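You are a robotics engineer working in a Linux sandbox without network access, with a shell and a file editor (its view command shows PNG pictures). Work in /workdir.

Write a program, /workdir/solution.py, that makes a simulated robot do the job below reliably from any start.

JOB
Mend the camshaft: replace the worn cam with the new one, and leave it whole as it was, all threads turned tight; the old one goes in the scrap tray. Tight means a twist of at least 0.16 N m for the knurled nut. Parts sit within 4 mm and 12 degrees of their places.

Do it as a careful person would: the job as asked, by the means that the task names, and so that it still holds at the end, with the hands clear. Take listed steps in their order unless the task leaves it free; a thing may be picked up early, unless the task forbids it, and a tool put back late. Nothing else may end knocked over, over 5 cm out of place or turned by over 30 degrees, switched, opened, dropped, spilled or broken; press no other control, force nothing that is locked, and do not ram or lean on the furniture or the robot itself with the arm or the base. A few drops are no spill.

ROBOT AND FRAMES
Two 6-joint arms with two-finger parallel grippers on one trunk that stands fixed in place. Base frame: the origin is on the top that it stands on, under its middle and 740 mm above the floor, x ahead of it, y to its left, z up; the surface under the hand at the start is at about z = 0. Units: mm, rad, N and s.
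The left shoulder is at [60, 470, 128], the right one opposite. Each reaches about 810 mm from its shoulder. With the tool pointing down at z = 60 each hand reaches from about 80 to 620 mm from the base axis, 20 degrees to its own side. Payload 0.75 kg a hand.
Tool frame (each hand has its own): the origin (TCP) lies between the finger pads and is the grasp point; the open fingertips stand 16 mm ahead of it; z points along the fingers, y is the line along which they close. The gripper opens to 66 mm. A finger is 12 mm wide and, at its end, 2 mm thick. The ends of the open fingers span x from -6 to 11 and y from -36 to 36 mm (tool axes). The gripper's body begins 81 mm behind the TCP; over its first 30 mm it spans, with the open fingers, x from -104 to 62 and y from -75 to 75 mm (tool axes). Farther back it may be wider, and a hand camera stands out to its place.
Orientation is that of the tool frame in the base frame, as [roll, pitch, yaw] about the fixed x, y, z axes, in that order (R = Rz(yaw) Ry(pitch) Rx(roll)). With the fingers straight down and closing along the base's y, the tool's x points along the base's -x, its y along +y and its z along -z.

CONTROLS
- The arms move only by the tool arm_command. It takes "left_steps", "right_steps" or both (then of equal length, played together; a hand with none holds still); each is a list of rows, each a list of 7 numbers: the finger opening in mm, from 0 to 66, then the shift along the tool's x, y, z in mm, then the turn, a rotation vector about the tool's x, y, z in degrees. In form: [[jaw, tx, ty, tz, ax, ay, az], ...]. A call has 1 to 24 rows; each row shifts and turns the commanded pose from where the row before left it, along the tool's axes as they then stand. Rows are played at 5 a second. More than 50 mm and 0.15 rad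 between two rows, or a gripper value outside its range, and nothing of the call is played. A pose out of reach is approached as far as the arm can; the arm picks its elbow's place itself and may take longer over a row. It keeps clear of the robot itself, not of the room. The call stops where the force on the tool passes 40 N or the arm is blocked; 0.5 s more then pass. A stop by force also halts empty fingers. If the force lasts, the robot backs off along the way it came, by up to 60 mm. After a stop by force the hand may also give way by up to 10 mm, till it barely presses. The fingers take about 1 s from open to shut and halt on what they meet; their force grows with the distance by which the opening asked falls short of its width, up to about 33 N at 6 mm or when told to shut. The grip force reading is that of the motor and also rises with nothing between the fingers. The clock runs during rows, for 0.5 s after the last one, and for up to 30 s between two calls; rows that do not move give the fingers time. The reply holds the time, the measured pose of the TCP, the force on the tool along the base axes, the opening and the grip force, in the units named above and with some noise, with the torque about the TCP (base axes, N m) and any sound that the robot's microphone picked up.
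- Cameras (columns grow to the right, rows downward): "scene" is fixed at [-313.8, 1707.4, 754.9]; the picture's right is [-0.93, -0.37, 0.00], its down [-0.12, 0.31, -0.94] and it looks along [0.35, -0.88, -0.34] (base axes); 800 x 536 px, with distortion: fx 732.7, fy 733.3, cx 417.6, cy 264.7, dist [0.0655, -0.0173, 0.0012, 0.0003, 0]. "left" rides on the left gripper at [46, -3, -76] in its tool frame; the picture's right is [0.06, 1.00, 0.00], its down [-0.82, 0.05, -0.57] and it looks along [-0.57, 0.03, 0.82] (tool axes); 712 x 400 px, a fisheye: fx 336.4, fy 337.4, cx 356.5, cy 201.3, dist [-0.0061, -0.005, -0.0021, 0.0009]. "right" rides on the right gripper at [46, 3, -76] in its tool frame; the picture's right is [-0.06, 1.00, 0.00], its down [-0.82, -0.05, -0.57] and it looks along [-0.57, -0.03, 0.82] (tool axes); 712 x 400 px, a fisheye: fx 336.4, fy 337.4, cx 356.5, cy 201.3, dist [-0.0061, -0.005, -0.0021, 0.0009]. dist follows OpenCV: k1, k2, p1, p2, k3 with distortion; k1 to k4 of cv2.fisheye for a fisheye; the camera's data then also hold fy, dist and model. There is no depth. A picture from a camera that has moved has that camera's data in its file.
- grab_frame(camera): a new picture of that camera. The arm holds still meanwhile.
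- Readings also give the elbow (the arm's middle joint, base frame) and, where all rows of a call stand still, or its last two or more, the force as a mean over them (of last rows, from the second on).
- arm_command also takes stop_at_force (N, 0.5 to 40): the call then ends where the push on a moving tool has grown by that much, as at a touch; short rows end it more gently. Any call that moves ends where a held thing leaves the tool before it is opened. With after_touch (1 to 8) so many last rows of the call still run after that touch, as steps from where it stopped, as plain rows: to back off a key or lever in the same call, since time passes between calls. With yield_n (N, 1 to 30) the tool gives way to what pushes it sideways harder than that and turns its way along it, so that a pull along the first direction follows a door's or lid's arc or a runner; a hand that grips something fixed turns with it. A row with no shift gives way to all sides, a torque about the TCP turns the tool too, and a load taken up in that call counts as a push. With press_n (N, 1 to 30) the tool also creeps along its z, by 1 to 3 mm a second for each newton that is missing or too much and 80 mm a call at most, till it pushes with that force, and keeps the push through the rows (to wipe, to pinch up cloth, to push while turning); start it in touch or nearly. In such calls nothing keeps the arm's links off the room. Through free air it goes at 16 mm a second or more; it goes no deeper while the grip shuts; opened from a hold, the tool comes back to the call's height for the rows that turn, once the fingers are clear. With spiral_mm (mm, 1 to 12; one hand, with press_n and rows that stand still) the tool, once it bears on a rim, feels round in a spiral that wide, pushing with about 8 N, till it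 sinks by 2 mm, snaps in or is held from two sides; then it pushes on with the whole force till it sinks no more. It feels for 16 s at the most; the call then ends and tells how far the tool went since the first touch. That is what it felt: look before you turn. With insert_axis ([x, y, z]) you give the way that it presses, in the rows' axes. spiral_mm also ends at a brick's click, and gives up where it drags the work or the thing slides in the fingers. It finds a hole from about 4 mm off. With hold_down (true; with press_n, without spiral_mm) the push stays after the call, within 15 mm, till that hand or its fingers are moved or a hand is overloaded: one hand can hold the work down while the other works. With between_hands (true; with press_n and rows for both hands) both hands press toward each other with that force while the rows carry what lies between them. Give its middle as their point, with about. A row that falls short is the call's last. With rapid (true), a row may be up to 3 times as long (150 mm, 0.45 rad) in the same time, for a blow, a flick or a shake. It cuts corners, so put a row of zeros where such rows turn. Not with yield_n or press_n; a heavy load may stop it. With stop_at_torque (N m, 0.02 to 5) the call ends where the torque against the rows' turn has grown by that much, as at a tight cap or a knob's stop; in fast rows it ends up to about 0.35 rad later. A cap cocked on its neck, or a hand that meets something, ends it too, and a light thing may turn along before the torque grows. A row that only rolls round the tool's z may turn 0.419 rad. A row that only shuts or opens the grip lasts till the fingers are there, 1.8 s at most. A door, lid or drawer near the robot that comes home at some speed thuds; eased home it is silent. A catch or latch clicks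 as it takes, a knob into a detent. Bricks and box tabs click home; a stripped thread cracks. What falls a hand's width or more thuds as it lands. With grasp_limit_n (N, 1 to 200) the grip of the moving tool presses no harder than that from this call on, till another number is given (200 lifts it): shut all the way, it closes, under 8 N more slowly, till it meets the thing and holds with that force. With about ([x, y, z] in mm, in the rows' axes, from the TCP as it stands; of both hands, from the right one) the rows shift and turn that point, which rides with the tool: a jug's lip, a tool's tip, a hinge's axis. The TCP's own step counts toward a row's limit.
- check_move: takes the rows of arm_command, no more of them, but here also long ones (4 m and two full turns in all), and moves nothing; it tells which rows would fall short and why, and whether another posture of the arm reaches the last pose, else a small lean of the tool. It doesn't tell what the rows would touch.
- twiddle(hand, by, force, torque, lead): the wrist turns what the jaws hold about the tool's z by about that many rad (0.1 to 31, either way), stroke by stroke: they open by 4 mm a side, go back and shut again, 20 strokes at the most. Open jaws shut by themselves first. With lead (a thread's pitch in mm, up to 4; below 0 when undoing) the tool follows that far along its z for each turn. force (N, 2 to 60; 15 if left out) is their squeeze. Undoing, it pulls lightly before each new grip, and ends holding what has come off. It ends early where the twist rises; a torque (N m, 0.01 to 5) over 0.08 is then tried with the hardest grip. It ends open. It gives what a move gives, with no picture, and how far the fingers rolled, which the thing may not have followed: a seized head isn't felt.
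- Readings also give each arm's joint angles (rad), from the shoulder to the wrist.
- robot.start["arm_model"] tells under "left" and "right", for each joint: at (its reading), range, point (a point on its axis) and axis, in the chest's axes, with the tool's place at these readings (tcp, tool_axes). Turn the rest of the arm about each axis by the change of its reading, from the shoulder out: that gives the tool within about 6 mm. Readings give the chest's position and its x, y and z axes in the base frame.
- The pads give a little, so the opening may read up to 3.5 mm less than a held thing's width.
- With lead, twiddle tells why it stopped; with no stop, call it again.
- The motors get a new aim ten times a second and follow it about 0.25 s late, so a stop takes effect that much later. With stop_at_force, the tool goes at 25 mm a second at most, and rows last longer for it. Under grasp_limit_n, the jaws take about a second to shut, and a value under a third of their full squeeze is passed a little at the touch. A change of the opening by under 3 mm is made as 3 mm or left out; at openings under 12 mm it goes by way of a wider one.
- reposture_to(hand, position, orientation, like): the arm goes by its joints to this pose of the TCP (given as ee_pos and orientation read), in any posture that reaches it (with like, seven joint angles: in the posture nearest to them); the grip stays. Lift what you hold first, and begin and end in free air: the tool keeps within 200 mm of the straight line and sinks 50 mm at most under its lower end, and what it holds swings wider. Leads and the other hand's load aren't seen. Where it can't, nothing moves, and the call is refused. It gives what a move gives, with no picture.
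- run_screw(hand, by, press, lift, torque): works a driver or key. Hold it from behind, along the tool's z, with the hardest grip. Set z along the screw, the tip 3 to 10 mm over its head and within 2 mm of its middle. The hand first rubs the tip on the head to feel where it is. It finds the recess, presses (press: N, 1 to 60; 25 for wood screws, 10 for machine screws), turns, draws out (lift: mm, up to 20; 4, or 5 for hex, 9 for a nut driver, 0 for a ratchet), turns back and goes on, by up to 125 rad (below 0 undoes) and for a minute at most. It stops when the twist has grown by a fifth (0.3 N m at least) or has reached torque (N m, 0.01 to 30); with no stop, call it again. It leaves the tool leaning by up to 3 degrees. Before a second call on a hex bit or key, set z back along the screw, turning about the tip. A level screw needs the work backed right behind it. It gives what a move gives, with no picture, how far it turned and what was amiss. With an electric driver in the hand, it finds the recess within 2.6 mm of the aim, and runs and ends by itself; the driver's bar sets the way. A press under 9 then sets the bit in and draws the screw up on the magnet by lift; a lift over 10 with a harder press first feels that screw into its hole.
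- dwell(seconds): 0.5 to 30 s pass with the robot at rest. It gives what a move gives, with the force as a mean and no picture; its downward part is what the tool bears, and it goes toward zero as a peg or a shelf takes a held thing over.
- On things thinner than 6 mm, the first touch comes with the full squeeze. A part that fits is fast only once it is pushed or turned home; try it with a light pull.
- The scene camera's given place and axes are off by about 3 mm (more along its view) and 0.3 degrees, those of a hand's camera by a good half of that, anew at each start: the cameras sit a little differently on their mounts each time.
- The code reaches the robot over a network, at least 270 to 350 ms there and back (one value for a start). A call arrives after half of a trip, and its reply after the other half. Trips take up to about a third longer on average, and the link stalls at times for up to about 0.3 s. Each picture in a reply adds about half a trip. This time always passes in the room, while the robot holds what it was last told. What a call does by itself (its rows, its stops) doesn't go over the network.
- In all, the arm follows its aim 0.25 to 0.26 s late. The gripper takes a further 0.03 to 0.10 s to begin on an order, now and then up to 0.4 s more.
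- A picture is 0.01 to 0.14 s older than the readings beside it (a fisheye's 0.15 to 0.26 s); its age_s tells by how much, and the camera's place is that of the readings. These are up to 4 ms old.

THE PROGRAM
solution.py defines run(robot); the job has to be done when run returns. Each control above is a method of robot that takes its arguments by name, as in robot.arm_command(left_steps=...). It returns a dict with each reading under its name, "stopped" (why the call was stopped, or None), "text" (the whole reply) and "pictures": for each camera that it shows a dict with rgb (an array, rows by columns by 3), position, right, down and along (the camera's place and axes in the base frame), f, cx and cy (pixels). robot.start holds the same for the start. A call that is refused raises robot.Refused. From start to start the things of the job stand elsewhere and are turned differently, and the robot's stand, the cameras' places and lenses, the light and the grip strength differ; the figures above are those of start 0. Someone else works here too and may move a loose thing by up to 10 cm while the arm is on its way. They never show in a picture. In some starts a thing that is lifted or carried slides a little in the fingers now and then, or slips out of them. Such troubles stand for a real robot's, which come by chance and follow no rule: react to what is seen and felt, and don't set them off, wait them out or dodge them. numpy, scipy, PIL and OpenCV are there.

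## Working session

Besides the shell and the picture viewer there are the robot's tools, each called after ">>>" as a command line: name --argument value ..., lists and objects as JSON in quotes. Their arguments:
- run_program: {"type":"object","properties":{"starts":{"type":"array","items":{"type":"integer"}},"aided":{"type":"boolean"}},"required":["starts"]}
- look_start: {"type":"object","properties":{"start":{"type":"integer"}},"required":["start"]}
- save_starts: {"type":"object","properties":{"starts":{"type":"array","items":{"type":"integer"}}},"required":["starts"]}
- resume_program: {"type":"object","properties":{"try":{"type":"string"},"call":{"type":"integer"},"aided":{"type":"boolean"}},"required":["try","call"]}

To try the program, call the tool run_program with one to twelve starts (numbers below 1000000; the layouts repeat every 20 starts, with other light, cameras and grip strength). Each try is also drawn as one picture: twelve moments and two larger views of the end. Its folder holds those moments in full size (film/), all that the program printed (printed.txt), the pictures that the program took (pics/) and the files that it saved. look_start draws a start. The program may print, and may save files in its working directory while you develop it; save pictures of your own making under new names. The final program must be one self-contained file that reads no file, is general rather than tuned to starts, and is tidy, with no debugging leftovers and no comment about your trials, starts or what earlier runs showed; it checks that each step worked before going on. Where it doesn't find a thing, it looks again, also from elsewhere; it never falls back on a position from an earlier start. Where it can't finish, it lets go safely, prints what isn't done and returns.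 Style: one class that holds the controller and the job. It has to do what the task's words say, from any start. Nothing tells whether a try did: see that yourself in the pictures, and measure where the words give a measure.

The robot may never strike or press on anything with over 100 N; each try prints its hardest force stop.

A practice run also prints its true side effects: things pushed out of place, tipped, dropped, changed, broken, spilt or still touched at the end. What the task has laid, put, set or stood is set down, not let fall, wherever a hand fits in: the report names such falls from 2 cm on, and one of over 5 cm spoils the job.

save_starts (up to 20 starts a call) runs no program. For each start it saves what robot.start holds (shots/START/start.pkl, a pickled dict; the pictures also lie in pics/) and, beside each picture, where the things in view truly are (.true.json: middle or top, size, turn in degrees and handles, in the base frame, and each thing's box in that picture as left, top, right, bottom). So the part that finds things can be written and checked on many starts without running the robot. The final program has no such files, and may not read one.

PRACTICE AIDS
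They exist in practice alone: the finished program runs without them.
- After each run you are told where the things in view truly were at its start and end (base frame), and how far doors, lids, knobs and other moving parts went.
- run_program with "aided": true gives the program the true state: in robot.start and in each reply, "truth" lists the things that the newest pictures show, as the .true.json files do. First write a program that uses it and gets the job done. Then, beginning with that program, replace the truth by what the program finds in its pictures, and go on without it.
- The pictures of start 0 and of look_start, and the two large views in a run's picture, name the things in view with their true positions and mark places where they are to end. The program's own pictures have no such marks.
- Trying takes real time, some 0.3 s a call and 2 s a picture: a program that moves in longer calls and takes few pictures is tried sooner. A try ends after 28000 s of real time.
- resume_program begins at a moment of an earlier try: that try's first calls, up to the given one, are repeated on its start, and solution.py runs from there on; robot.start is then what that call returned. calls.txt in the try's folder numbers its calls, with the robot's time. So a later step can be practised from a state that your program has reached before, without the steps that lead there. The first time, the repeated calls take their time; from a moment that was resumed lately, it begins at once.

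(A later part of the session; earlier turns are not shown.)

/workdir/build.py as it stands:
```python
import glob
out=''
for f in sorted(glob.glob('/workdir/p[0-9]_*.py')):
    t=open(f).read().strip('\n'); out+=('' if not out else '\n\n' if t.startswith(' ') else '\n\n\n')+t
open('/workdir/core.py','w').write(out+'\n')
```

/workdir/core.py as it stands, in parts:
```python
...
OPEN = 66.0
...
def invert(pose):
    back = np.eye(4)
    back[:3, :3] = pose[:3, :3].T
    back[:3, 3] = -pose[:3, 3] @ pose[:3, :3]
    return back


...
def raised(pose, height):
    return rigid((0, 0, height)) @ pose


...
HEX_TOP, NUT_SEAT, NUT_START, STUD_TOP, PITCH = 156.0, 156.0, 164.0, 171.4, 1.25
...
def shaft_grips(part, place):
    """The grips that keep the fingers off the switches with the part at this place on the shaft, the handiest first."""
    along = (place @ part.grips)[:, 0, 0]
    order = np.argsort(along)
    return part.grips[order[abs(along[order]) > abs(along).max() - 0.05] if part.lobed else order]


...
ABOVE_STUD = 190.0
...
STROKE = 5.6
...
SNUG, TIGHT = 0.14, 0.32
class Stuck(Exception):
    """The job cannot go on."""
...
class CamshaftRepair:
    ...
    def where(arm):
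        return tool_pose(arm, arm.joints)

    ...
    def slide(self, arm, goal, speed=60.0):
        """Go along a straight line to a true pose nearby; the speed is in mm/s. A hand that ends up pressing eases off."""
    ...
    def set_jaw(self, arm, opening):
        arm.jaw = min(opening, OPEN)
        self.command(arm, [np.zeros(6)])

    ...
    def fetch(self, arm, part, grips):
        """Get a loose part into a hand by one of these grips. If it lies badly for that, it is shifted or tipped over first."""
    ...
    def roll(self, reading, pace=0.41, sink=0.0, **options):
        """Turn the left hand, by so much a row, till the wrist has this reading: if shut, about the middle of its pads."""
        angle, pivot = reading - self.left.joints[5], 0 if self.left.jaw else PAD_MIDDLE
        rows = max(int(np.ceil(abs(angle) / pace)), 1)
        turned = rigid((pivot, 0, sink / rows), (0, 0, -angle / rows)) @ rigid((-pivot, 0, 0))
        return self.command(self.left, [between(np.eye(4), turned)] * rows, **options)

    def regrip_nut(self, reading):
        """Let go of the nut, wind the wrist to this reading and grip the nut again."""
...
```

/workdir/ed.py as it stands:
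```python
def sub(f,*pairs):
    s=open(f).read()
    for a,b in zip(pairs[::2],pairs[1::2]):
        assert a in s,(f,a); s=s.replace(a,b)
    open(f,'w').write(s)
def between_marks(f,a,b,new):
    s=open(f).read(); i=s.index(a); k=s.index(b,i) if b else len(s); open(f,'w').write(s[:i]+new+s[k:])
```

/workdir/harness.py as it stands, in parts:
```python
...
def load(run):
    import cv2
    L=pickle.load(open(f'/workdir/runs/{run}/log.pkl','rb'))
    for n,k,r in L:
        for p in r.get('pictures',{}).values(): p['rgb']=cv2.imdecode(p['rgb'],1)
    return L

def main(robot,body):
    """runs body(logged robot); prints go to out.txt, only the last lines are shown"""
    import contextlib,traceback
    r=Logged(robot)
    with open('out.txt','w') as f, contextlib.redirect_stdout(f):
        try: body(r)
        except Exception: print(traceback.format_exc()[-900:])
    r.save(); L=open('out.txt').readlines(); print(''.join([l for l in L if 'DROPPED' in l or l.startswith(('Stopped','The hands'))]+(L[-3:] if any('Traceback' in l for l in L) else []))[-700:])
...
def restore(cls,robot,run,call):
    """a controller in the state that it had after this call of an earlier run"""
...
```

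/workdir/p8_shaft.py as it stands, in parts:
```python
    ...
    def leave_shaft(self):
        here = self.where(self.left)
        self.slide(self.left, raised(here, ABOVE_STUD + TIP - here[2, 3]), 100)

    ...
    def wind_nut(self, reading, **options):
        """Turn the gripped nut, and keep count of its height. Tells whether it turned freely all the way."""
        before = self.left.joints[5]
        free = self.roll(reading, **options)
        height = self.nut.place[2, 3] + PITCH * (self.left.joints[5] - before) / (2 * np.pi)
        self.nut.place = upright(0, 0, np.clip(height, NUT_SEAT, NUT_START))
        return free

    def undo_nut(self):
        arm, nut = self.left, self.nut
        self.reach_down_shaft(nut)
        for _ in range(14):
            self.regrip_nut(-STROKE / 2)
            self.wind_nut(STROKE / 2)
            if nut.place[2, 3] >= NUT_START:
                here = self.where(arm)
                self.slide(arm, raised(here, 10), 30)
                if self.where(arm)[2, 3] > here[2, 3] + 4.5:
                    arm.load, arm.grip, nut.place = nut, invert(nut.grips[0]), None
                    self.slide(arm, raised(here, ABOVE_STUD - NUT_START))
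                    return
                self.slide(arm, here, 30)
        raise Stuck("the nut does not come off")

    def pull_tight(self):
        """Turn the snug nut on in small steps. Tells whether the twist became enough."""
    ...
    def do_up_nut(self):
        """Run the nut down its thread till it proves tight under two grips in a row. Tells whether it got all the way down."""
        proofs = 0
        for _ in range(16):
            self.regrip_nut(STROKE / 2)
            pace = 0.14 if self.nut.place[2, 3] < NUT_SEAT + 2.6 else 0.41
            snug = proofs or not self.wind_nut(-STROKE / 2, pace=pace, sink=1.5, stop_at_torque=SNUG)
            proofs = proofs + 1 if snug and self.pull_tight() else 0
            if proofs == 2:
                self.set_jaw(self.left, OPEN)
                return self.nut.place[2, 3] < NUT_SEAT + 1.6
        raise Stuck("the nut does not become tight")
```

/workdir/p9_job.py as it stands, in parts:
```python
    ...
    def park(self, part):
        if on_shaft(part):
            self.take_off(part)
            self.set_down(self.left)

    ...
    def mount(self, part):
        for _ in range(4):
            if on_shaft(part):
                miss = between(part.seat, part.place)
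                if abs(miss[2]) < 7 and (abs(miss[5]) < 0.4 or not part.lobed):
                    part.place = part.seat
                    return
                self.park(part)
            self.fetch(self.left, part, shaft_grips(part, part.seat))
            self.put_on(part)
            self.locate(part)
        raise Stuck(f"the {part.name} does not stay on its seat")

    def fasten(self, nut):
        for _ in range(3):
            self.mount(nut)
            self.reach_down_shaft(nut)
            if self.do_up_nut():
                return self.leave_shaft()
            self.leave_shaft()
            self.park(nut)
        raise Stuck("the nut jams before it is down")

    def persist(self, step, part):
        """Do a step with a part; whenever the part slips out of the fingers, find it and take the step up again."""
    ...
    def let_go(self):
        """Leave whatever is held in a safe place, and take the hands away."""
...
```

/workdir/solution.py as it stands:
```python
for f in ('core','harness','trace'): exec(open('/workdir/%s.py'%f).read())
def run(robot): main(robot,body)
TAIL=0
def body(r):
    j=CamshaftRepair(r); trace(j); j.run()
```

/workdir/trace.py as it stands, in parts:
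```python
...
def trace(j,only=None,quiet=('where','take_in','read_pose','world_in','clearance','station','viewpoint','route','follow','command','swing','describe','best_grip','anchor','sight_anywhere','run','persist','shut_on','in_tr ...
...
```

```bash
cd /workdir; python3 - <<'E'
import pickle
L=pickle.load(open('runs/040_start8219/log.pkl','rb'))
for i in (379,384,385):
    n,k,r=L[i]; print(i,n,{a:b for a,b in k.items() if 'steps' not in a},len(k['left_steps'])); print(r['text'][:900]); print([t for t in r['truth']]) if i!=384 else 0; print(list(r))
E
cat shove.py | head -30
```

```text
379 arm_command {'stop_at_torque': 0.14} 16
time: 746.4
left_ee_pos: [186.1, 81.9, 179.9]
left_orientation: [3.124, -0.043, -0.897]
left_contact_force: [1.1, -0.8, 0.0]
left_torque: [-0.02, 0.0, 0.05]
left_width: 32.6
left_finger_force: 33.1
left_joint angles: [1.257, 0.14, 0.0, 1.555, 0.002, 1.398, -2.784]
left_elbow: [90.9, 374.0, 416.9]
right_ee_pos: [254.0, -474.4, 333.8]
right_orientation: [-3.13, -0.03, -2.656]
right_contact_force: [-0.1, 0.2, -0.3]
right_torque: [0.02, 0.01, 0.03]
right_width: 58.8
right_finger_force: 0.0
right_joint angles: [0.003, -0.463, 0.0, 1.658, -0.026, 1.969, -0.494]
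right_elbow: [-20.9, -470.0, 422.9]
left joints allow a turn about the tool's z of: [0.175, -5.76]
chest position: [-0.1, -0.1, 128.1]
chest axes: [[1.0, 0.0, 0.0], [0.0, 1.0, 0.0], [0.0, 0.0, 1.0]]
[{'name': 'blue cam', 'centre': [191.0, 90.0, 65.0], 'size': [46.0, 54.0, 11.0], 'yaw': -90.0, 'tilt': 0, 'foot_top_z': [60.0, 71.0]}, {'name': 'cam spacer', 'centre': [195.0, 90.0, 76.0], 'size': [32.0, 32.0, 10.0], 'yaw': -90.0, 'tilt': 0, 'foot_top_z': [71.0, 81.0]}, {'name': 'white cam', 'centre': [197.0, 93.0, 86.0], 'size': [46.0, 54.0, 11.0], 'yaw': 150.0, 'tilt': 0, 'foot_top_z': [81.0, 92.0]}, {'name': 'cam spacer', 'centre': [195.0, 90.0, 97.0], 'size': [32.0, 32.0, 10.0], 'yaw': -90.0, 'tilt': 0, 'foot_top_z': [92.0, 102.0]}, {'name': 'new cam', 'centre': [197.0, 86.0, 107.0], 'size': [46.0, 54.0, 11.0], 'yaw': 31.0, 'tilt': 0, 'foot_top_z': [101.0, 112.0]}, {'name': 'cam spacer', 'centre': [195.0, 89.0, 117.0], 'size': [32.0, 32.0, 10.0], 'yaw': -90.0, 'tilt': 0, 'foot_top_z': [112.0, 122.0]}, {'name': 'green cam', 'centre': [193.0, 93.0, 128.0], 'size': [46.0, 54.0, 11.0], 'yaw': -150.0, 'tilt': 0, 'foot_top_z': [122.0, 133.0]}, {'name': 'cam spacer', 'centre': [194.0, 90.0, 138.0], 'size': [32.0, 32.0, 10.0], 'yaw': -90.0, 'tilt': 0, 'foot_top_z': [133.0, 143.0]}, {'name': 'yellow cam', 'centre': [193.0, 87.0, 149.0], 'size': [46.0, 54.0, 11.0], 'yaw': -30.0, 'tilt': 0, 'foot_top_z': [143.0, 154.0]}, {'name': 'knurled nut', 'centre': [195.0, 90.0, 166.0], 'size': [34.0, 34.0, 17.0], 'yaw': 108.0, 'tilt': 0, 'foot_top_z': [158.0, 175.0]}, {'name': 'worn cam', 'centre': [142.0, -207.0, 10.0], 'size': [46.0, 54.0, 11.0], 'yaw': -179.0, 'tilt': 0, 'foot_top_z': [4.0, 15.0]}, {'name': 'scrap tray', 'top': [145.0, -209.0, 4.0], 'size': [118.0, 98.0], 'yaw': -114.0}, {'name':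 'cam switch housing', 'centre': [207.0, 90.0, 85.0], 'size': [170.0, 160.0, 171.0], 'yaw': -90.0, 'tilt': 0, 'foot_top_z': [0.0, 171.0]}, {'name': 'scrap tray', 'centre': [145.0, -209.0, 18.0], 'size': [130.0, 110.0, 35.0], 'yaw': -114.0, 'tilt': 0, 'foot_top_z': [0.0, 35.0]}, {'name': 'timing chart', 'centre': [351.0, 431.0, 133.0], 'size': [420.0, 193.0, 265.0], 'yaw': -79.0, 'tilt': 0, 'foot_top_z': [0.0, 265.0]}]
['stopped', 'text', 'time', 'left_ee_pos', 'left_orientation', 'left_contact_force', 'left_torque', 'left_width', 'left_finger_force', 'left_joint angles', 'left_elbow', 'right_ee_pos', 'right_orientation', 'right_contact_force', 'right_torque', 'right_width', 'right_finger_force', 'right_joint angles', 'right_elbow', "left joints allow a turn about the tool's z of", 'chest position', 'chest axes', 'truth', 'pictures']
384 arm_command {} 1
time: 755.3
left_ee_pos: [188.1, 83.1, 181.0]
left_orientation: [-3.131, -0.043, -1.6]
left_contact_force: [2.8, -3.1, 0.6]
left_mean force: [0.92, -0.8, -0.78]
left_torque: [0.07, -0.16, -0.05]
left_width: 32.8
left_finger_force: 33.2
left_joint angles: [1.248, 0.138, 0.0, 1.555, 0.005, 1.403, 2.789]
left_elbow: [92.1, 375.0, 417.0]
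right_ee_pos: [254.0, -474.4, 333.8]
right_orientation: [-3.13, -0.03, -2.656]
right_contact_force: [0.8, -0.6, 0.2]
right_mean force: [0.24, -0.1, 0.02]
right_torque: [0.02, 0.0, 0.02]
right_width: 58.8
right_finger_force: 0.0
right_joint angles: [0.003, -0.463, 0.0, 1.658, -0.026, 1.969, -0.494]
right_elbow: [-20.9, -470.0, 422.9]
left joints allow a turn about the tool's z of: [5.76, -0.175]
chest position: [-0.1, -0.1, 128.1]
chest axes: [[1.0, 0.0, 0.0], [0.0, 1.0, 0.0], [0.0, 0.0, 1.0]]
['stopped', 'text', 'time', 'left_ee_pos', 'left_orientation', 'left_contact_force', 'left_mean force', 'left_torque', 'left_width', 'left_finger_force', 'left_joint angles', 'left_elbow', 'right_ee_pos', 'right_orientation', 'right_contact_force', 'right_mean force', 'right_torque', 'right_width', 'right_finger_force', 'right_joint angles', 'right_elbow', "left joints allow a turn about the tool's z of", 'chest position', 'chest axes', 'truth', 'pictures']
385 arm_command {'stop_at_torque': 0.14} 24
time: 763.0
left_ee_pos: [186.9, 77.4, 180.8]
left_orientation: [3.123, 0.051, 1.341]
left_contact_force: [1.3, 0.3, -0.6]
left_torque: [-0.21, 0.08, 0.03]
left_width: 32.4
left_finger_force: 33.2
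left_joint angles: [1.253, 0.152, 0.0, 1.538, 0.01, 1.401, -0.55]
left_elbow: [93.0, 371.0, 416.2]
right_ee_pos: [254.0, -474.4, 333.8]
right_orientation: [-3.13, -0.03, -2.656]
right_contact_force: [-0.9, -0.3, 1.3]
right_torque: [-0.04, -0.04, -0.01]
right_width: 58.8
right_finger_force: 0.0
right_joint angles: [0.003, -0.463, 0.0, 1.658, -0.026, 1.969, -0.494]
right_elbow: [-20.9, -470.0, 422.9]
left joints allow a turn about the tool's z of: [2.443, -3.491]
chest position: [-0.1, -0.1, 128.1]
chest axes: [[1.0, 0.0, -0.0001], [0.0, 1.0, 0.0], [0.0001, 0.0, 1.0]]
[{'name': 'blue cam', 'centre': [191.0, 90.0, 65.0], 'size': [46.0, 54.0, 11.0], 'yaw': -90.0, 'tilt': 0, 'foot_top_z': [60.0, 71.0]}, {'name': 'cam spacer', 'centre': [195.0, 90.0, 76.0], 'size': [32.0, 32.0, 10.0], 'yaw': -90.0, 'tilt': 0, 'foot_top_z': [71.0, 81.0]}, {'name': 'white cam', 'centre': [197.0, 94.0, 86.0], 'size': [46.0, 54.0, 11.0], 'yaw': 150.0, 'tilt': 0, 'foot_top_z': [81.0, 92.0]}, {'name': 'cam spacer', 'centre': [195.0, 90.0, 97.0], 'size': [32.0, 32.0, 10.0], 'yaw': -90.0, 'tilt': 0, 'foot_top_z': [92.0, 102.0]}, {'name': 'new cam', 'centre': [197.0, 86.0, 107.0], 'size': [46.0, 54.0, 11.0], 'yaw': 31.0, 'tilt': 0, 'foot_top_z': [102.0, 113.0]}, {'name': 'cam spacer', 'centre': [194.0, 90.0, 118.0], 'size': [32.0, 32.0, 10.0], 'yaw': -90.0, 'tilt': 0, 'foot_top_z': [113.0, 123.0]}, {'name': 'green cam', 'centre': [193.0, 93.0, 128.0], 'size': [46.0, 54.0, 11.0], 'yaw': -150.0, 'tilt': 0, 'foot_top_z': [123.0, 134.0]}, {'name': 'cam spacer', 'centre': [194.0, 91.0, 139.0], 'size': [32.0, 32.0, 10.0], 'yaw': -90.0, 'tilt': 0, 'foot_top_z': [134.0, 144.0]}, {'name': 'yellow cam', 'centre': [193.0, 87.0, 149.0], 'size': [46.0, 54.0, 11.0], 'yaw': -30.0, 'tilt': 0, 'foot_top_z': [144.0, 155.0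]}, {'name': 'knurled nut', 'centre': [195.0, 90.0, 166.0], 'size': [34.0, 34.0, 17.0], 'yaw': -88.0, 'tilt': 0, 'foot_top_z': [157.0, 174.0]}, {'name': 'worn cam', 'centre': [142.0, -207.0, 10.0], 'size': [46.0, 54.0, 11.0], 'yaw': -179.0, 'tilt': 0, 'foot_top_z': [4.0, 15.0]}, {'name': 'scrap tray', 'top': [145.0, -209.0, 4.0], 'size': [118.0, 98.0], 'yaw': -114.0}, {'name': 'cam switch housing', 'centre': [207.0, 90.0, 85.0], 'size': [170.0, 160.0, 171.0], 'yaw': -90.0, 'tilt': 0, 'foot_top_z': [0.0, 171.0]}, {'name': 'scrap tray', 'centre': [145.0, -209.0, 18.0], 'size': [130.0, 110.0, 35.0], 'yaw': -114.0, 'tilt': 0, 'foot_top_z': [0.0, 35.0]}, {'name': 'timing chart', 'centre': [351.0, 431.0, 133.0], 'size': [420.0, 193.0, 265.0], 'yaw': -79.0, 'tilt': 0, 'foot_top_z': [0.0, 265.0]}]
['stopped', 'text', 'time', 'left_ee_pos', 'left_orientation', 'left_contact_force', 'left_torque', 'left_width', 'left_finger_force', 'left_joint angles', 'left_elbow', 'right_ee_pos', 'right_orientation', 'right_contact_force', 'right_torque', 'right_width', 'right_finger_force', 'right_joint angles', 'right_elbow', "left joints allow a turn about the tool's z of", 'chest position', 'chest axes', 'truth', 'pictures']
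# dev test: the program's beliefs are offset as if things had been moved
for f in ('core','harness','trace'): exec(open('/workdir/%s.py'%f).read())
def run(robot): main(robot,body)
def body(r):
    j=CamshaftRepair(r); trace(j)
    rng=np.random.default_rng(int(abs(r.start['left_ee_pos'][0])*1000+abs(r.start['right_ee_pos'][1])*10))
    def off(lo,hi):
        a=rng.uniform(0,6.3); return upright(*(rng.uniform(lo,hi)*np.array([np.cos(a),np.sin(a)])))
    done=set(); fetch=j.fetch; put_on=j.put_on; take_off=j.take_off; pit=j.put_in_tray
    def f(arm,part,grips):
        if part.name not in done:
            done.add(part.name); old=part.place
            for _ in range(30):
                part.place=off(35,100)@old
                try:
                    if j.gaps(part.place[:3,3][None]+UP*5,part)[0]>25 and j.choose_grip(arm,part,grips): break
                except Stuck: pass
            else: part.place=old
            print('@@ offset',part.name,(part.place-old)[:2,3])
        return fetch(arm,part,grips)
    def housing():
        old=j.left.errors.copy(); d=off(40,70)[:2,3]; j.left.errors[HOUSING][:2]+=d; j.left.prior[HOUSING][:2]+=d; j.left.sightings=[]; j.shift_frame(old); print('@@ housing',d)
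    def p(part):
        if part is j.upper_parts[2] and 'h' not in done: done.add('h'); housing()
        return put_on(part)
    def t(part):
        if part is j.upper_parts[1] and 'g' not in done: done.add('g'); housing()
        return take_off(part)
    def tr(arm):
        if 't' not in done: done.add('t'); j.tray.place=off(60,100)@j.tray.place
```

```bash
cd /workdir; cat > exp1.py <<'E'
for f in ('core','harness','trace'): exec(open('/workdir/%s.py'%f).read())
RUN,CALL='040_start8219',384
def show(j,tag=''):
    r=j.reply; g=lambda n:next((t for t in r.get('truth',[]) if n in t['name']),{})
    print(tag,'q6 %.2f'%j.left.joints[5],'T',r['left_torque'][2],'Fz',r['left_contact_force'][2],'nut',g('nut').get('foot_top_z'),g('nut').get('centre',[0]*3)[2],g('nut').get('yaw'),'yel',g('yellow').get('foot_top_z'),g('yellow').get('yaw'),r.get('stopped') or '',r.get('heard') or '')
def run(robot):
    j=restore(CamshaftRepair,robot,RUN,CALL); arm=j.left
    show(j,'start')
    for k in range(3):
        for i in range(7):
            j.roll(arm.joints[5]-0.8,pace=0.14); show(j,k)
            if abs(j.reply['left_torque'][2])>0.3: break
        else:
            j.regrip_nut(2.8); show(j,'regrip'); continue
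        break
E
cp exp1.py solution.py
```

```text
(no output)
```

>>> resume_program --try "040_start8219" --call 384 --aided true

```text
start 8219: the program ran to its end; ended at 792 s after 18 calls; force stops 0; side effects: cs nut is still touched; picture: runs/041_start8219/film.png
truly, at the start (base frame, mm): blue cam middle [191.0, 90.0, 65.0], turned -90.0 degrees; cam spacer middle [195.0, 90.0, 76.0], turned -90.0 degrees; white cam middle [197.0, 93.0, 86.0], turned 150.0 degrees; cam spacer middle [195.0, 90.0, 97.0], turned -90.0 degrees; new cam middle [237.0, -65.0, 6.0], turned -168.0 degrees; cam spacer middle [195.0, 90.0, 117.0], turned -90.0 degrees; green cam middle [193.0, 93.0, 128.0], turned -150.0 degrees; cam spacer middle [195.0, 90.0, 138.0], turned -90.0 degrees; yellow cam middle [193.0, 87.0, 149.0], turned -30.0 degrees; knurled nut middle [195.0, 90.0, 165.0], turned -90.0 degrees; worn cam middle [197.0, 87.0, 107.0], turned 30.0 degrees; scrap tray top [145.0, -209.0, 4.0], turned -114.0 degrees; timing chart middle [351.0, 431.0, 133.0], turned -79.0 degrees; cam switch housing middle [207.0, 90.0, 85.0], turned -90.0 degrees; scrap tray middle [145.0, -209.0, 18.0], turned -114.0 degrees
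truly, at the end (base frame, mm): blue cam middle [191.0, 90.0, 65.0], turned -90.0 degrees; cam spacer middle [195.0, 90.0, 76.0], turned -90.0 degrees; white cam middle [197.0, 94.0, 86.0], turned 150.0 degrees; cam spacer middle [195.0, 90.0, 97.0], turned -90.0 degrees; new cam middle [197.0, 86.0, 107.0], turned 31.0 degrees; cam spacer middle [195.0, 90.0, 117.0], turned -90.0 degrees; green cam middle [193.0, 93.0, 128.0], turned -150.0 degrees; cam spacer middle [194.0, 90.0, 138.0], turned -90.0 degrees; yellow cam middle [193.0, 87.0, 149.0], turned -30.0 degrees; knurled nut middle [195.0, 90.0, 165.0], turned -66.0 degrees; worn cam middle [142.0, -207.0, 10.0], turned -179.0 degrees; scrap tray top [145.0, -209.0, 4.0], turned -114.0 degrees; cam switch housing middle [207.0, 90.0, 85.0], turned -90.0 degrees; scrap tray middle [145.0, -209.0, 18.0], turned -114.0 degrees; timing chart middle [351.0, 431.0, 133.0], turned -79.0 degrees
start q6 2.79 T -0.05 Fz -0.2 nut [158.0, 175.0] 166.0 108.0 yel [143.0, 154.0] -30.0  
0 q6 2.00 T 0.06 Fz -5.3 nut [158.0, 175.0] 166.0 63.0 yel [143.0, 154.0] -30.0  
0 q6 1.19 T 0.04 Fz -7.3 nut [158.0, 175.0] 166.0 13.0 yel [144.0, 155.0] -30.0  
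0 q6 0.40 T 0.05 Fz -6.6 nut [157.0, 174.0] 166.0 -34.0 yel [143.0, 154.0] -30.0  
0 q6 -0.39 T 0.02 Fz -4.0 nut [157.0, 174.0] 166.0 -79.0 yel [143.0, 154.0] -30.0  
0 q6 -1.19 T 0.05 Fz -0.1 nut [157.0, 174.0] 166.0 -126.0 yel [143.0, 154.0] -30.0  
0 q6 -1.99 T 0.06 Fz 0.3 nut [157.0, 174.0] 165.0 -171.0 yel [143.0, 154.0] -30.0  
0 q6 -2.80 T 0.03 Fz 0.9 nut [157.0, 174.0] 165.0 143.0 yel [143.0, 154.0] -30.0  
regrip q6 2.79 T -0.02 Fz -0.3 nut [157.0, 174.0] 165.0 143.0 yel [143.0, 154.0] -30.0  
1 q6 2.00 T 0.03 Fz -3.8 nut [157.0, 174.0] 165.0 98.0 yel [143.0, 154.0] -30.0  
1 q6 1.20 T 0.03 Fz -5.1 nut [156.0, 173.0] 165.0 52.0 yel [143.0, 154.0] -30.0  
1 q6 0.40 T 0.05 Fz -4.9 nut [156.0, 173.0] 165.0 6.0 yel [143.0, 154.0] -30.0  
1 q6 -0.39 T 0.08 Fz -5.8 nut [156.0, 173.0] 165.0 -40.0 yel [143.0, 154.0] -30.0  
1 q6 -1.17 T 0.22 Fz 0.6 nut [156.0, 173.0] 165.0 -66.0 yel [143.0, 154.0] -30.0  
1 q6 -1.94 T 0.59 Fz 3.2 nut [156.0, 173.0] 165.0 -66.0 yel [143.0, 154.0] -30.0
```

```bash
cd /workdir; cat > exp1.py <<'E'
for f in ('core','harness','trace'): exec(open('/workdir/%s.py'%f).read())
RUN,CALL='040_start8219',384
def show(j,tag=''):
    r=j.reply; g=lambda n:next((t for t in r.get('truth',[]) if n in t['name']),{})
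    print(tag,'q6 %.2f'%j.left.joints[5],'T',r['left_torque'][2],'F',r['left_contact_force'],'nut',g('nut').get('foot_top_z'),g('nut').get('centre',[0]*3)[2],g('nut').get('yaw'),'yel',g('yellow').get('foot_top_z'),g('yellow').get('yaw'),'h',g('housing').get('foot_top_z'),g('housing').get('centre'),r.get('stopped') or '',r.get('heard') or '')
def run(robot):
    j=restore(CamshaftRepair,robot,RUN,CALL); arm=j.left
    show(j,'start')
    for k in range(4):
        free=j.roll(-2.8,pace=0.14,sink=1.5,stop_at_torque=SNUG); show(j,'roll')
        if not free: break
        j.regrip_nut(2.8); show(j,'regrip')
    for i in range(4): j.roll(arm.joints[5]-0.05); show(j,'tight')
    j.regrip_nut(-2.8); show(j,'regrip')
    for i in range(8): j.roll(arm.joints[5]+0.1); show(j,'undo')
    for k in range(4):
        j.roll(0); show(j,'undo'); j.roll(2.8); show(j,'undo'); j.regrip_nut(-2.8); show(j,'regrip')
E
cp exp1.py solution.py
```

```text
(no output)
```

>>> resume_program --try "040_start8219" --call 384 --aided true

```text
start 8219: the program ran to its end; ended at 883 s after 60 calls; force stops 0; side effects: cs nut is still touched; picture: runs/042_start8219/film.png
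truly, at the start (base frame, mm): blue cam middle [191.0, 90.0, 65.0], turned -90.0 degrees; cam spacer middle [195.0, 90.0, 76.0], turned -90.0 degrees; white cam middle [197.0, 93.0, 86.0], turned 150.0 degrees; cam spacer middle [195.0, 90.0, 97.0], turned -90.0 degrees; new cam middle [237.0, -65.0, 6.0], turned -168.0 degrees; cam spacer middle [195.0, 90.0, 117.0], turned -90.0 degrees; green cam middle [193.0, 93.0, 128.0], turned -150.0 degrees; cam spacer middle [195.0, 90.0, 138.0], turned -90.0 degrees; yellow cam middle [193.0, 87.0, 149.0], turned -30.0 degrees; knurled nut middle [195.0, 90.0, 165.0], turned -90.0 degrees; worn cam middle [197.0, 87.0, 107.0], turned 30.0 degrees; scrap tray top [145.0, -209.0, 4.0], turned -114.0 degrees; timing chart middle [351.0, 431.0, 133.0], turned -79.0 degrees; cam switch housing middle [207.0, 90.0, 85.0], turned -90.0 degrees; scrap tray middle [145.0, -209.0, 18.0], turned -114.0 degrees
truly, at the end (base frame, mm): blue cam middle [191.0, 90.0, 65.0], turned -90.0 degrees; cam spacer middle [195.0, 90.0, 76.0], turned -90.0 degrees; white cam middle [197.0, 94.0, 86.0], turned 150.0 degrees; cam spacer middle [195.0, 90.0, 97.0], turned -90.0 degrees; new cam middle [197.0, 87.0, 107.0], turned 31.0 degrees; cam spacer middle [194.0, 90.0, 117.0], turned -90.0 degrees; green cam middle [193.0, 94.0, 128.0], turned -150.0 degrees; cam spacer middle [194.0, 91.0, 138.0], turned -90.0 degrees; yellow cam middle [193.0, 87.0, 149.0], turned -30.0 degrees; knurled nut middle [195.0, 90.0, 168.0], turned 73.0 degrees; worn cam middle [142.0, -207.0, 10.0], turned -179.0 degrees; scrap tray top [145.0, -209.0, 4.0], turned -114.0 degrees; cam switch housing middle [207.0, 90.0, 85.0], turned -90.0 degrees;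 scrap tray middle [145.0, -209.0, 18.0], turned -114.0 degrees; timing chart middle [351.0, 431.0, 133.0], turned -79.0 degrees
0] 163.0 -120.0 yel [144.0, 155.0] -31.0 h [0.0, 171.0] [207.0, 90.0, 85.0]  
undo q6 -2.52 T -0.25 F [0.3, -0.6, -0.1] nut [155.0, 172.0] 163.0 -113.0 yel [144.0, 155.0] -31.0 h [0.0, 171.0] [207.0, 90.0, 85.0]  
undo q6 -2.41 T -0.18 F [0.9, -2.8, -0.7] nut [155.0, 172.0] 163.0 -107.0 yel [144.0, 155.0] -31.0 h [0.0, 171.0] [207.0, 90.0, 85.0]  
undo q6 -2.30 T -0.12 F [1.1, 0.0, -2.8] nut [155.0, 172.0] 163.0 -101.0 yel [144.0, 155.0] -31.0 h [0.0, 171.0] [207.0, 90.0, 85.0]  
undo q6 -2.21 T -0.12 F [1.0, 0.6, -2.8] nut [155.0, 172.0] 163.0 -95.0 yel [144.0, 155.0] -31.0 h [0.0, 171.0] [207.0, 90.0, 85.0]  
undo q6 -2.10 T -0.08 F [0.0, 0.3, -3.2] nut [155.0, 172.0] 163.0 -89.0 yel [144.0, 155.0] -31.0 h [0.0, 171.0] [207.0, 90.0, 85.0]  
undo q6 -2.00 T -0.08 F [-0.7, -0.3, -2.4] nut [155.0, 172.0] 163.0 -84.0 yel [144.0, 155.0] -31.0 h [0.0, 171.0] [207.0, 90.0, 85.0]  
undo q6 -0.01 T -0.08 F [1.6, -2.3, -0.4] nut [155.0, 172.0] 164.0 31.0 yel [144.0, 155.0] -30.0 h [0.0, 171.0] [207.0, 90.0, 85.0]  
undo q6 2.80 T -0.04 F [2.0, -2.3, 3.9] nut [156.0, 173.0] 164.0 -168.0 yel [144.0, 155.0] -30.0 h [0.0, 171.0] [207.0, 90.0, 85.0]  
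regrip q6 -2.79 T 0.01 F [3.7, -6.6, 4.1] nut [156.0, 173.0] 164.0 -167.0 yel [144.0, 155.0] -30.0 h [0.0, 171.0] [207.0, 90.0, 85.0]  
undo q6 -0.02 T -0.01 F [-0.3, 1.4, -0.2] nut [156.0, 173.0] 165.0 -7.0 yel [144.0, 155.0] -30.0 h [0.0, 171.0] [207.0, 90.0, 85.0]  
undo q6 2.80 T -0.02 F [2.0, -6.7, 5.4] nut [157.0, 174.0] 165.0 155.0 yel [144.0, 155.0] -30.0 h [0.0, 171.0] [207.0, 90.0, 85.0]  
regrip q6 -2.78 T 0.04 F [1.7, -4.6, 0.5] nut [157.0, 174.0] 165.0 155.0 yel [144.0, 155.0] -30.0 h [0.0, 171.0] [207.0, 90.0, 85.0]  
undo q6 -0.01 T -0.03 F [-0.7, 4.3, -1.0] nut [157.0, 174.0] 166.0 -47.0 yel [144.0, 155.0] -30.0 h [0.0, 171.0] [207.0, 90.0, 85.0]  
undo q6 2.80 T -0.04 F [2.0, -4.6, 4.2] nut [158.0, 175.0] 166.0 114.0 yel [143.0, 154.0] -30.0 h [0.0, 171.0] [207.0, 90.0, 85.0]  
regrip q6 -2.79 T 0.02 F [0.4, -1.1, -0.1] nut [158.0, 175.0] 166.0 114.0 yel [143.0, 154.0] -30.0 h [0.0, 171.0] [207.0, 90.0, 85.0]  
undo q6 -0.01 T -0.02 F [0.7, 0.3, -0.4] nut [158.0, 175.0] 167.0 -88.0 yel [143.0, 154.0] -30.0 h [0.0, 171.0] [207.0, 90.0, 85.0]  
undo q6 2.79 T -0.03 F [1.1, -2.7, 3.0] nut [159.0, 176.0] 168.0 73.0 yel [143.0, 154.0] -30.0 h [0.0, 171.0] [207.0, 90.0, 85.0]  
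regrip q6 -2.79 T -0.01 F [0.9, -3.8, 0.7] nut [159.0, 176.0] 168.0 73.0 yel [143.0, 154.0] -30.0 h [0.0, 171.0] [207.0, 90.0, 85.0]
```

```bash
cd /workdir; head -24 runs/042_start8219/printed.txt | cut -c1-125; python3 - <<'E'
s=open('exp1.py').read()
a=s.index("    for k in range(4):\n        free"); 
s=s[:a]+'''    for i in range(7): j.roll(arm.joints[5]-0.8,pace=0.14)
    j.regrip_nut(2.8)
    for i in range(4): j.roll(arm.joints[5]-0.8,pace=0.14)
    show(j)
    for i in range(12):
        j.roll(arm.joints[5]-0.08); show(j,'tight')
        if j.reply['left_torque'][2]>0.35: break
    j.regrip_nut(-2.8); show(j,'regrip')
    for i in range(10): j.roll(arm.joints[5]+0.1); show(j,'undo')
'''
s=s.replace(",'h',g('housing').get('foot_top_z'),g('housing').get('centre')","")
open('exp2.py','w').write(s)
E
cp exp2.py solution.py
```

```text
start q6 2.79 T -0.05 F [1.9, -2.7, -0.2] nut [158.0, 175.0] 166.0 108.0 yel [143.0, 154.0] -30.0 h [0.0, 171.0] [207.0, 90.0
roll q6 -2.78 T 0.03 F [2.1, -6.2, 0.4] nut [157.0, 174.0] 165.0 144.0 yel [144.0, 155.0] -30.0 h [0.0, 171.0] [207.0, 90.0, 
regrip q6 2.80 T -0.01 F [0.0, 1.0, -0.5] nut [157.0, 174.0] 165.0 144.0 yel [144.0, 155.0] -30.0 h [0.0, 171.0] [207.0, 90.0
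roll q6 -2.78 T 0.02 F [1.4, -5.8, 0.9] nut [156.0, 173.0] 164.0 -177.0 yel [144.0, 155.0] -30.0 h [0.0, 171.0] [207.0, 90.0,
regrip q6 2.80 T -0.02 F [1.0, -3.4, -1.0] nut [156.0, 173.0] 164.0 -177.0 yel [144.0, 155.0] -30.0 h [0.0, 171.0] [207.0, 90
roll q6 -2.59 T -0.01 F [1.7, -1.4, -0.3] nut [155.0, 172.0] 163.0 -117.0 yel [144.0, 155.0] -31.0 h [0.0, 171.0] [207.0, 90.
tight q6 -2.61 T 0.4 F [-0.9, 0.3, -0.9] nut [155.0, 172.0] 163.0 -117.0 yel [144.0, 155.0] -31.0 h [0.0, 171.0] [207.0, 90.0
tight q6 -2.65 T 0.42 F [1.7, -5.7, 3.2] nut [155.0, 172.0] 163.0 -119.0 yel [144.0, 155.0] -31.0 h [0.0, 171.0] [207.0, 90.0
tight q6 -2.69 T 0.47 F [-0.3, 1.0, -0.4] nut [155.0, 172.0] 163.0 -121.0 yel [144.0, 155.0] -31.0 h [0.0, 171.0] [207.0, 90.
tight q6 -2.74 T 0.51 F [-1.1, 0.8, 0.1] nut [155.0, 172.0] 163.0 -123.0 yel [144.0, 155.0] -31.0 h [0.0, 171.0] [207.0, 90.0
regrip q6 -2.80 T -0.01 F [2.0, -2.5, -0.2] nut [155.0, 172.0] 163.0 -124.0 yel [144.0, 155.0] -31.0 h [0.0, 171.0] [207.0, 9
undo q6 -2.73 T -0.28 F [0.7, 0.0, 0.8] nut [155.0, 172.0] 163.0 -124.0 yel [144.0, 155.0] -31.0 h [0.0, 171.0] [207.0, 90.0,
undo q6 -2.64 T -0.33 F [2.2, -0.8, -0.1] nut [155.0, 172.0] 163.0 -120.0 yel [144.0, 155.0] -31.0 h [0.0, 171.0] [207.0, 90.
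undo q6 -2.52 T -0.25 F [0.3, -0.6, -0.1] nut [155.0, 172.0] 163.0 -113.0 yel [144.0, 155.0] -31.0 h [0.0, 171.0] [207.0, 90.
undo q6 -2.41 T -0.18 F [0.9, -2.8, -0.7] nut [155.0, 172.0] 163.0 -107.0 yel [144.0, 155.0] -31.0 h [0.0, 171.0] [207.0, 90.
undo q6 -2.30 T -0.12 F [1.1, 0.0, -2.8] nut [155.0, 172.0] 163.0 -101.0 yel [144.0, 155.0] -31.0 h [0.0, 171.0] [207.0, 90.0
undo q6 -2.21 T -0.12 F [1.0, 0.6, -2.8] nut [155.0, 172.0] 163.0 -95.0 yel [144.0, 155.0] -31.0 h [0.0, 171.0] [207.0, 90.0,
undo q6 -2.10 T -0.08 F [0.0, 0.3, -3.2] nut [155.0, 172.0] 163.0 -89.0 yel [144.0, 155.0] -31.0 h [0.0, 171.0] [207.0, 90.0,
undo q6 -2.00 T -0.08 F [-0.7, -0.3, -2.4] nut [155.0, 172.0] 163.0 -84.0 yel [144.0, 155.0] -31.0 h [0.0, 171.0] [207.0, 90.
undo q6 -0.01 T -0.08 F [1.6, -2.3, -0.4] nut [155.0, 172.0] 164.0 31.0 yel [144.0, 155.0] -30.0 h [0.0, 171.0] [207.0, 90.0,
undo q6 2.80 T -0.04 F [2.0, -2.3, 3.9] nut [156.0, 173.0] 164.0 -168.0 yel [144.0, 155.0] -30.0 h [0.0, 171.0] [207.0, 90.0,
regrip q6 -2.79 T 0.01 F [3.7, -6.6, 4.1] nut [156.0, 173.0] 164.0 -167.0 yel [144.0, 155.0] -30.0 h [0.0, 171.0] [207.0, 90.
undo q6 -0.02 T -0.01 F [-0.3, 1.4, -0.2] nut [156.0, 173.0] 165.0 -7.0 yel [144.0, 155.0] -30.0 h [0.0, 171.0] [207.0, 90.0,
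undo q6 2.80 T -0.02 F [2.0, -6.7, 5.4] nut [157.0, 174.0] 165.0 155.0 yel [144.0, 155.0] -30.0 h [0.0, 171.0] [207.0, 90.0, 
```

>>> resume_program --try "040_start8219" --call 384 --aided true

```text
start 8219: the program ran to its end; ended at 812 s after 38 calls; force stops 0; side effects: cs nut is still touched; picture: runs/043_start8219/film.png
truly, at the start (base frame, mm): blue cam middle [191.0, 90.0, 65.0], turned -90.0 degrees; cam spacer middle [195.0, 90.0, 76.0], turned -90.0 degrees; white cam middle [197.0, 93.0, 86.0], turned 150.0 degrees; cam spacer middle [195.0, 90.0, 97.0], turned -90.0 degrees; new cam middle [237.0, -65.0, 6.0], turned -168.0 degrees; cam spacer middle [195.0, 90.0, 117.0], turned -90.0 degrees; green cam middle [193.0, 93.0, 128.0], turned -150.0 degrees; cam spacer middle [195.0, 90.0, 138.0], turned -90.0 degrees; yellow cam middle [193.0, 87.0, 149.0], turned -30.0 degrees; knurled nut middle [195.0, 90.0, 165.0], turned -90.0 degrees; worn cam middle [197.0, 87.0, 107.0], turned 30.0 degrees; scrap tray top [145.0, -209.0, 4.0], turned -114.0 degrees; timing chart middle [351.0, 431.0, 133.0], turned -79.0 degrees; cam switch housing middle [207.0, 90.0, 85.0], turned -90.0 degrees; scrap tray middle [145.0, -209.0, 18.0], turned -114.0 degrees
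truly, at the end (base frame, mm): blue cam middle [191.0, 90.0, 65.0], turned -90.0 degrees; cam spacer middle [195.0, 90.0, 76.0], turned -90.0 degrees; white cam middle [197.0, 94.0, 86.0], turned 150.0 degrees; cam spacer middle [195.0, 90.0, 97.0], turned -90.0 degrees; new cam middle [197.0, 86.0, 107.0], turned 31.0 degrees; cam spacer middle [194.0, 90.0, 117.0], turned -90.0 degrees; green cam middle [193.0, 93.0, 128.0], turned -150.0 degrees; cam spacer middle [194.0, 91.0, 138.0], turned -90.0 degrees; yellow cam middle [193.0, 87.0, 149.0], turned -30.0 degrees; knurled nut middle [195.0, 90.0, 165.0], turned -12.0 degrees; worn cam middle [142.0, -207.0, 10.0], turned -179.0 degrees; scrap tray top [145.0, -209.0, 4.0], turned -114.0 degrees; cam switch housing middle [207.0, 90.0, 85.0], turned -90.0 degrees; scrap tray middle [145.0, -209.0, 18.0], turned -114.0 degrees; timing chart middle [351.0, 431.0, 133.0], turned -79.0 degrees
start q6 2.79 T -0.05 F [1.9, -2.7, -0.2] nut [158.0, 175.0] 166.0 108.0 yel [143.0, 154.0] -30.0  
 q6 -0.39 T 0.06 F [1.1, -0.6, -7.4] nut [156.0, 173.0] 165.0 -40.0 yel [143.0, 154.0] -30.0  
tight q6 -0.46 T 0.13 F [0.1, -0.4, -7.7] nut [156.0, 173.0] 165.0 -44.0 yel [143.0, 154.0] -30.0  
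tight q6 -0.53 T 0.18 F [1.4, -3.5, -1.5] nut [156.0, 173.0] 165.0 -48.0 yel [143.0, 154.0] -30.0  
tight q6 -0.61 T 0.23 F [1.6, -6.6, 0.7] nut [156.0, 173.0] 165.0 -53.0 yel [143.0, 154.0] -30.0  
tight q6 -0.68 T 0.27 F [0.1, -0.1, -3.9] nut [156.0, 173.0] 165.0 -57.0 yel [143.0, 154.0] -30.0  
tight q6 -0.76 T 0.33 F [0.6, -3.3, -0.7] nut [156.0, 173.0] 165.0 -61.0 yel [143.0, 154.0] -30.0  
tight q6 -0.84 T 0.33 F [1.1, -5.4, 0.8] nut [156.0, 173.0] 165.0 -66.0 yel [143.0, 154.0] -30.0  
tight q6 -0.91 T 0.36 F [0.7, -5.0, -0.3] nut [156.0, 173.0] 165.0 -66.0 yel [143.0, 154.0] -30.0  
regrip q6 -2.79 T 0.04 F [0.1, -0.3, -0.5] nut [156.0, 173.0] 165.0 -66.0 yel [143.0, 154.0] -30.0  
undo q6 -2.74 T -0.34 F [-0.6, 0.7, -0.4] nut [156.0, 173.0] 165.0 -65.0 yel [143.0, 154.0] -30.0  
undo q6 -2.63 T -0.35 F [0.4, -1.6, -0.6] nut [156.0, 173.0] 165.0 -60.0 yel [143.0, 154.0] -30.0  
undo q6 -2.53 T -0.24 F [0.0, -1.1, -1.6] nut [156.0, 173.0] 165.0 -54.0 yel [143.0, 154.0] -30.0  
undo q6 -2.42 T -0.2 F [0.5, -1.9, -1.5] nut [156.0, 173.0] 165.0 -48.0 yel [143.0, 154.0] -30.0  
undo q6 -2.31 T -0.15 F [-0.3, -0.4, -1.4] nut [156.0, 173.0] 165.0 -41.0 yel [143.0, 154.0] -30.0  
undo q6 -2.20 T -0.06 F [0.1, -1.3, -2.3] nut [156.0, 173.0] 165.0 -35.0 yel [143.0, 154.0] -30.0  
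undo q6 -2.10 T -0.07 F [0.6, -1.3, -1.9] nut [156.0, 173.0] 165.0 -30.0 yel [143.0, 154.0] -30.0  
undo q6 -2.00 T -0.07 F [-0.5, -1.3, -1.5] nut [156.0, 173.0] 165.0 -24.0 yel [143.0, 154.0] -30.0  
undo q6 -1.90 T -0.06 F [0.8, -0.5, -2.2] nut [156.0, 173.0] 165.0 -18.0 yel [143.0, 154.0] -30.0  
undo q6 -1.80 T -0.08 F [0.1, -0.1, -3.7] nut [156.0, 173.0] 165.0 -13.0 yel [143.0, 154.0] -30.0
```

```bash
cd /workdir; python3 - <<'E'
from ed import *
sub('p8_shaft.py','''        proofs = 0
        for _ in range(16):
            self.regrip_nut(STROKE / 2)
            pace = 0.14 if self.nut.place[2, 3] < NUT_SEAT + 2.6 else 0.41
            snug = proofs or not self.wind_nut(-STROKE / 2, pace=pace, sink=1.5, stop_at_torque=SNUG)
            proofs = proofs + 1 if snug and self.pull_tight() else 0
            if proofs == 2:
                self.set_jaw(self.left, OPEN)
                return self.nut.place[2, 3] < NUT_SEAT + 1.6
''','''        arm, nut, proofs = self.left, self.nut, 0
        for _ in range(16):
            self.regrip_nut(STROKE / 2)
            before, pace = self.where(arm), 0.14 if nut.place[2, 3] < NUT_SEAT + 2.6 else 0.41
            snug = proofs or not self.wind_nut(-STROKE / 2, pace=pace, sink=1.5, stop_at_torque=SNUG)
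            if self.holds_free_nut(before):
                return False
            proofs = proofs + 1 if snug and self.pull_tight() else 0
            if proofs == 2:
                self.set_jaw(arm, OPEN)
                return nut.place[2, 3] < NUT_SEAT + 1.6
''',
'''                if self.where(arm)[2, 3] > here[2, 3] + 4.5:
                    arm.load, arm.grip, nut.place = nut, invert(nut.grips[0]), None
                    self.slide(arm, raised(here, ABOVE_STUD - NUT_START))
                    return
''','''                if self.holds_free_nut(here):
                    self.slide(arm, raised(here, ABOVE_STUD - NUT_START))
                    return
''',
'''    def undo_nut(self):''','''    def holds_free_nut(self, before):
        """Whether the gripped nut has come up with the hand since an earlier pose: then it is off its thread, and a load."""
        arm, nut = self.left, self.nut
        if self.where(arm)[2, 3] > before[2, 3] + 4.5:
            arm.load, arm.grip, nut.place = nut, invert(nut.grips[0]), None
        return arm.load is nut

    def undo_nut(self):''')
sub('p9_job.py','''            self.fetch(self.left, part, shaft_grips(part, part.seat))
''','''            if self.left.load is not part:
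                self.fetch(self.left, part, shaft_grips(part, part.seat))
''','''            if self.do_up_nut():
                return self.leave_shaft()
            self.leave_shaft()
            self.park(nut)
        raise Stuck("the nut jams before it is down")''','''            tight = self.do_up_nut()
            self.leave_shaft()
            if tight:
                return
            self.park(nut)
        raise Stuck("the nut does not run down its thread")''')
E
python3 build.py; cat > exp3.py <<'E'
for f in ('core','harness','trace'): exec(open('/workdir/%s.py'%f).read())
def run(robot): main(robot,body)
def body(r):
    j=restore(CamshaftRepair,r,'040_start7605',382); trace(j)
    real=j.regrip_nut; first=[1]
    def rg(x):
        if first: first.pop(); return
        return real(x)
    j.regrip_nut=rg
    t=j.do_up_nut(); print('tight',t); j.leave_shaft()
    if not t: j.park(j.nut); j.persist(j.fasten,j.nut)
    j.let_go()
E
cp exp3.py solution.py
```

```text
(no output)
```

>>> resume_program --try "040_start7605" --call 382 --aided true

```text
start 7605: the program ran to its end; ended at 836 s after 89 calls; force stops 0; side effects: none; picture: runs/044_start7605/film.png
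truly, at the start (base frame, mm): blue cam middle [241.0, -10.0, 65.0], turned -90.0 degrees; cam spacer middle [245.0, -10.0, 76.0], turned -90.0 degrees; white cam middle [247.0, -6.0, 86.0], turned 150.0 degrees; cam spacer middle [245.0, -10.0, 97.0], turned -90.0 degrees; new cam middle [190.0, -198.0, 6.0], turned -7.0 degrees; cam spacer middle [245.0, -10.0, 117.0], turned -90.0 degrees; green cam middle [243.0, -6.0, 128.0], turned -150.0 degrees; cam spacer middle [245.0, -10.0, 138.0], turned -90.0 degrees; yellow cam middle [243.0, -13.0, 149.0], turned -30.0 degrees; knurled nut middle [245.0, -10.0, 165.0], turned -90.0 degrees; worn cam middle [247.0, -13.0, 107.0], turned 30.0 degrees; scrap tray top [366.0, -218.0, 4.0], turned -122.0 degrees; scrap tray middle [366.0, -218.0, 18.0], turned -122.0 degrees; timing chart middle [494.0, 265.0, 133.0], turned -93.0 degrees; cam switch housing middle [257.0, -10.0, 85.0], turned -90.0 degrees
truly, at the end (base frame, mm): blue cam middle [241.0, -10.0, 65.0], turned -90.0 degrees; cam spacer middle [245.0, -10.0, 76.0], turned -90.0 degrees; white cam middle [247.0, -6.0, 86.0], turned 150.0 degrees; cam spacer middle [245.0, -10.0, 97.0], turned -90.0 degrees; new cam middle [247.0, -13.0, 107.0], turned 31.0 degrees; cam spacer middle [245.0, -10.0, 117.0], turned -66.0 degrees; green cam middle [243.0, -6.0, 128.0], turned -150.0 degrees; cam spacer middle [245.0, -10.0, 138.0], turned -91.0 degrees; yellow cam middle [243.0, -13.0, 149.0], turned -31.0 degrees; knurled nut middle [245.0, -10.0, 165.0], turned 110.0 degrees; worn cam middle [373.0, -221.0, 10.0], turned 61.0 degrees; scrap tray top [366.0, -218.0, 4.0], turned -122.0 degrees; timing chart middle [494.0, 265.0, 133.0], turned -93.0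 degrees; scrap tray middle [366.0, -218.0, 18.0], turned -122.0 degrees
```

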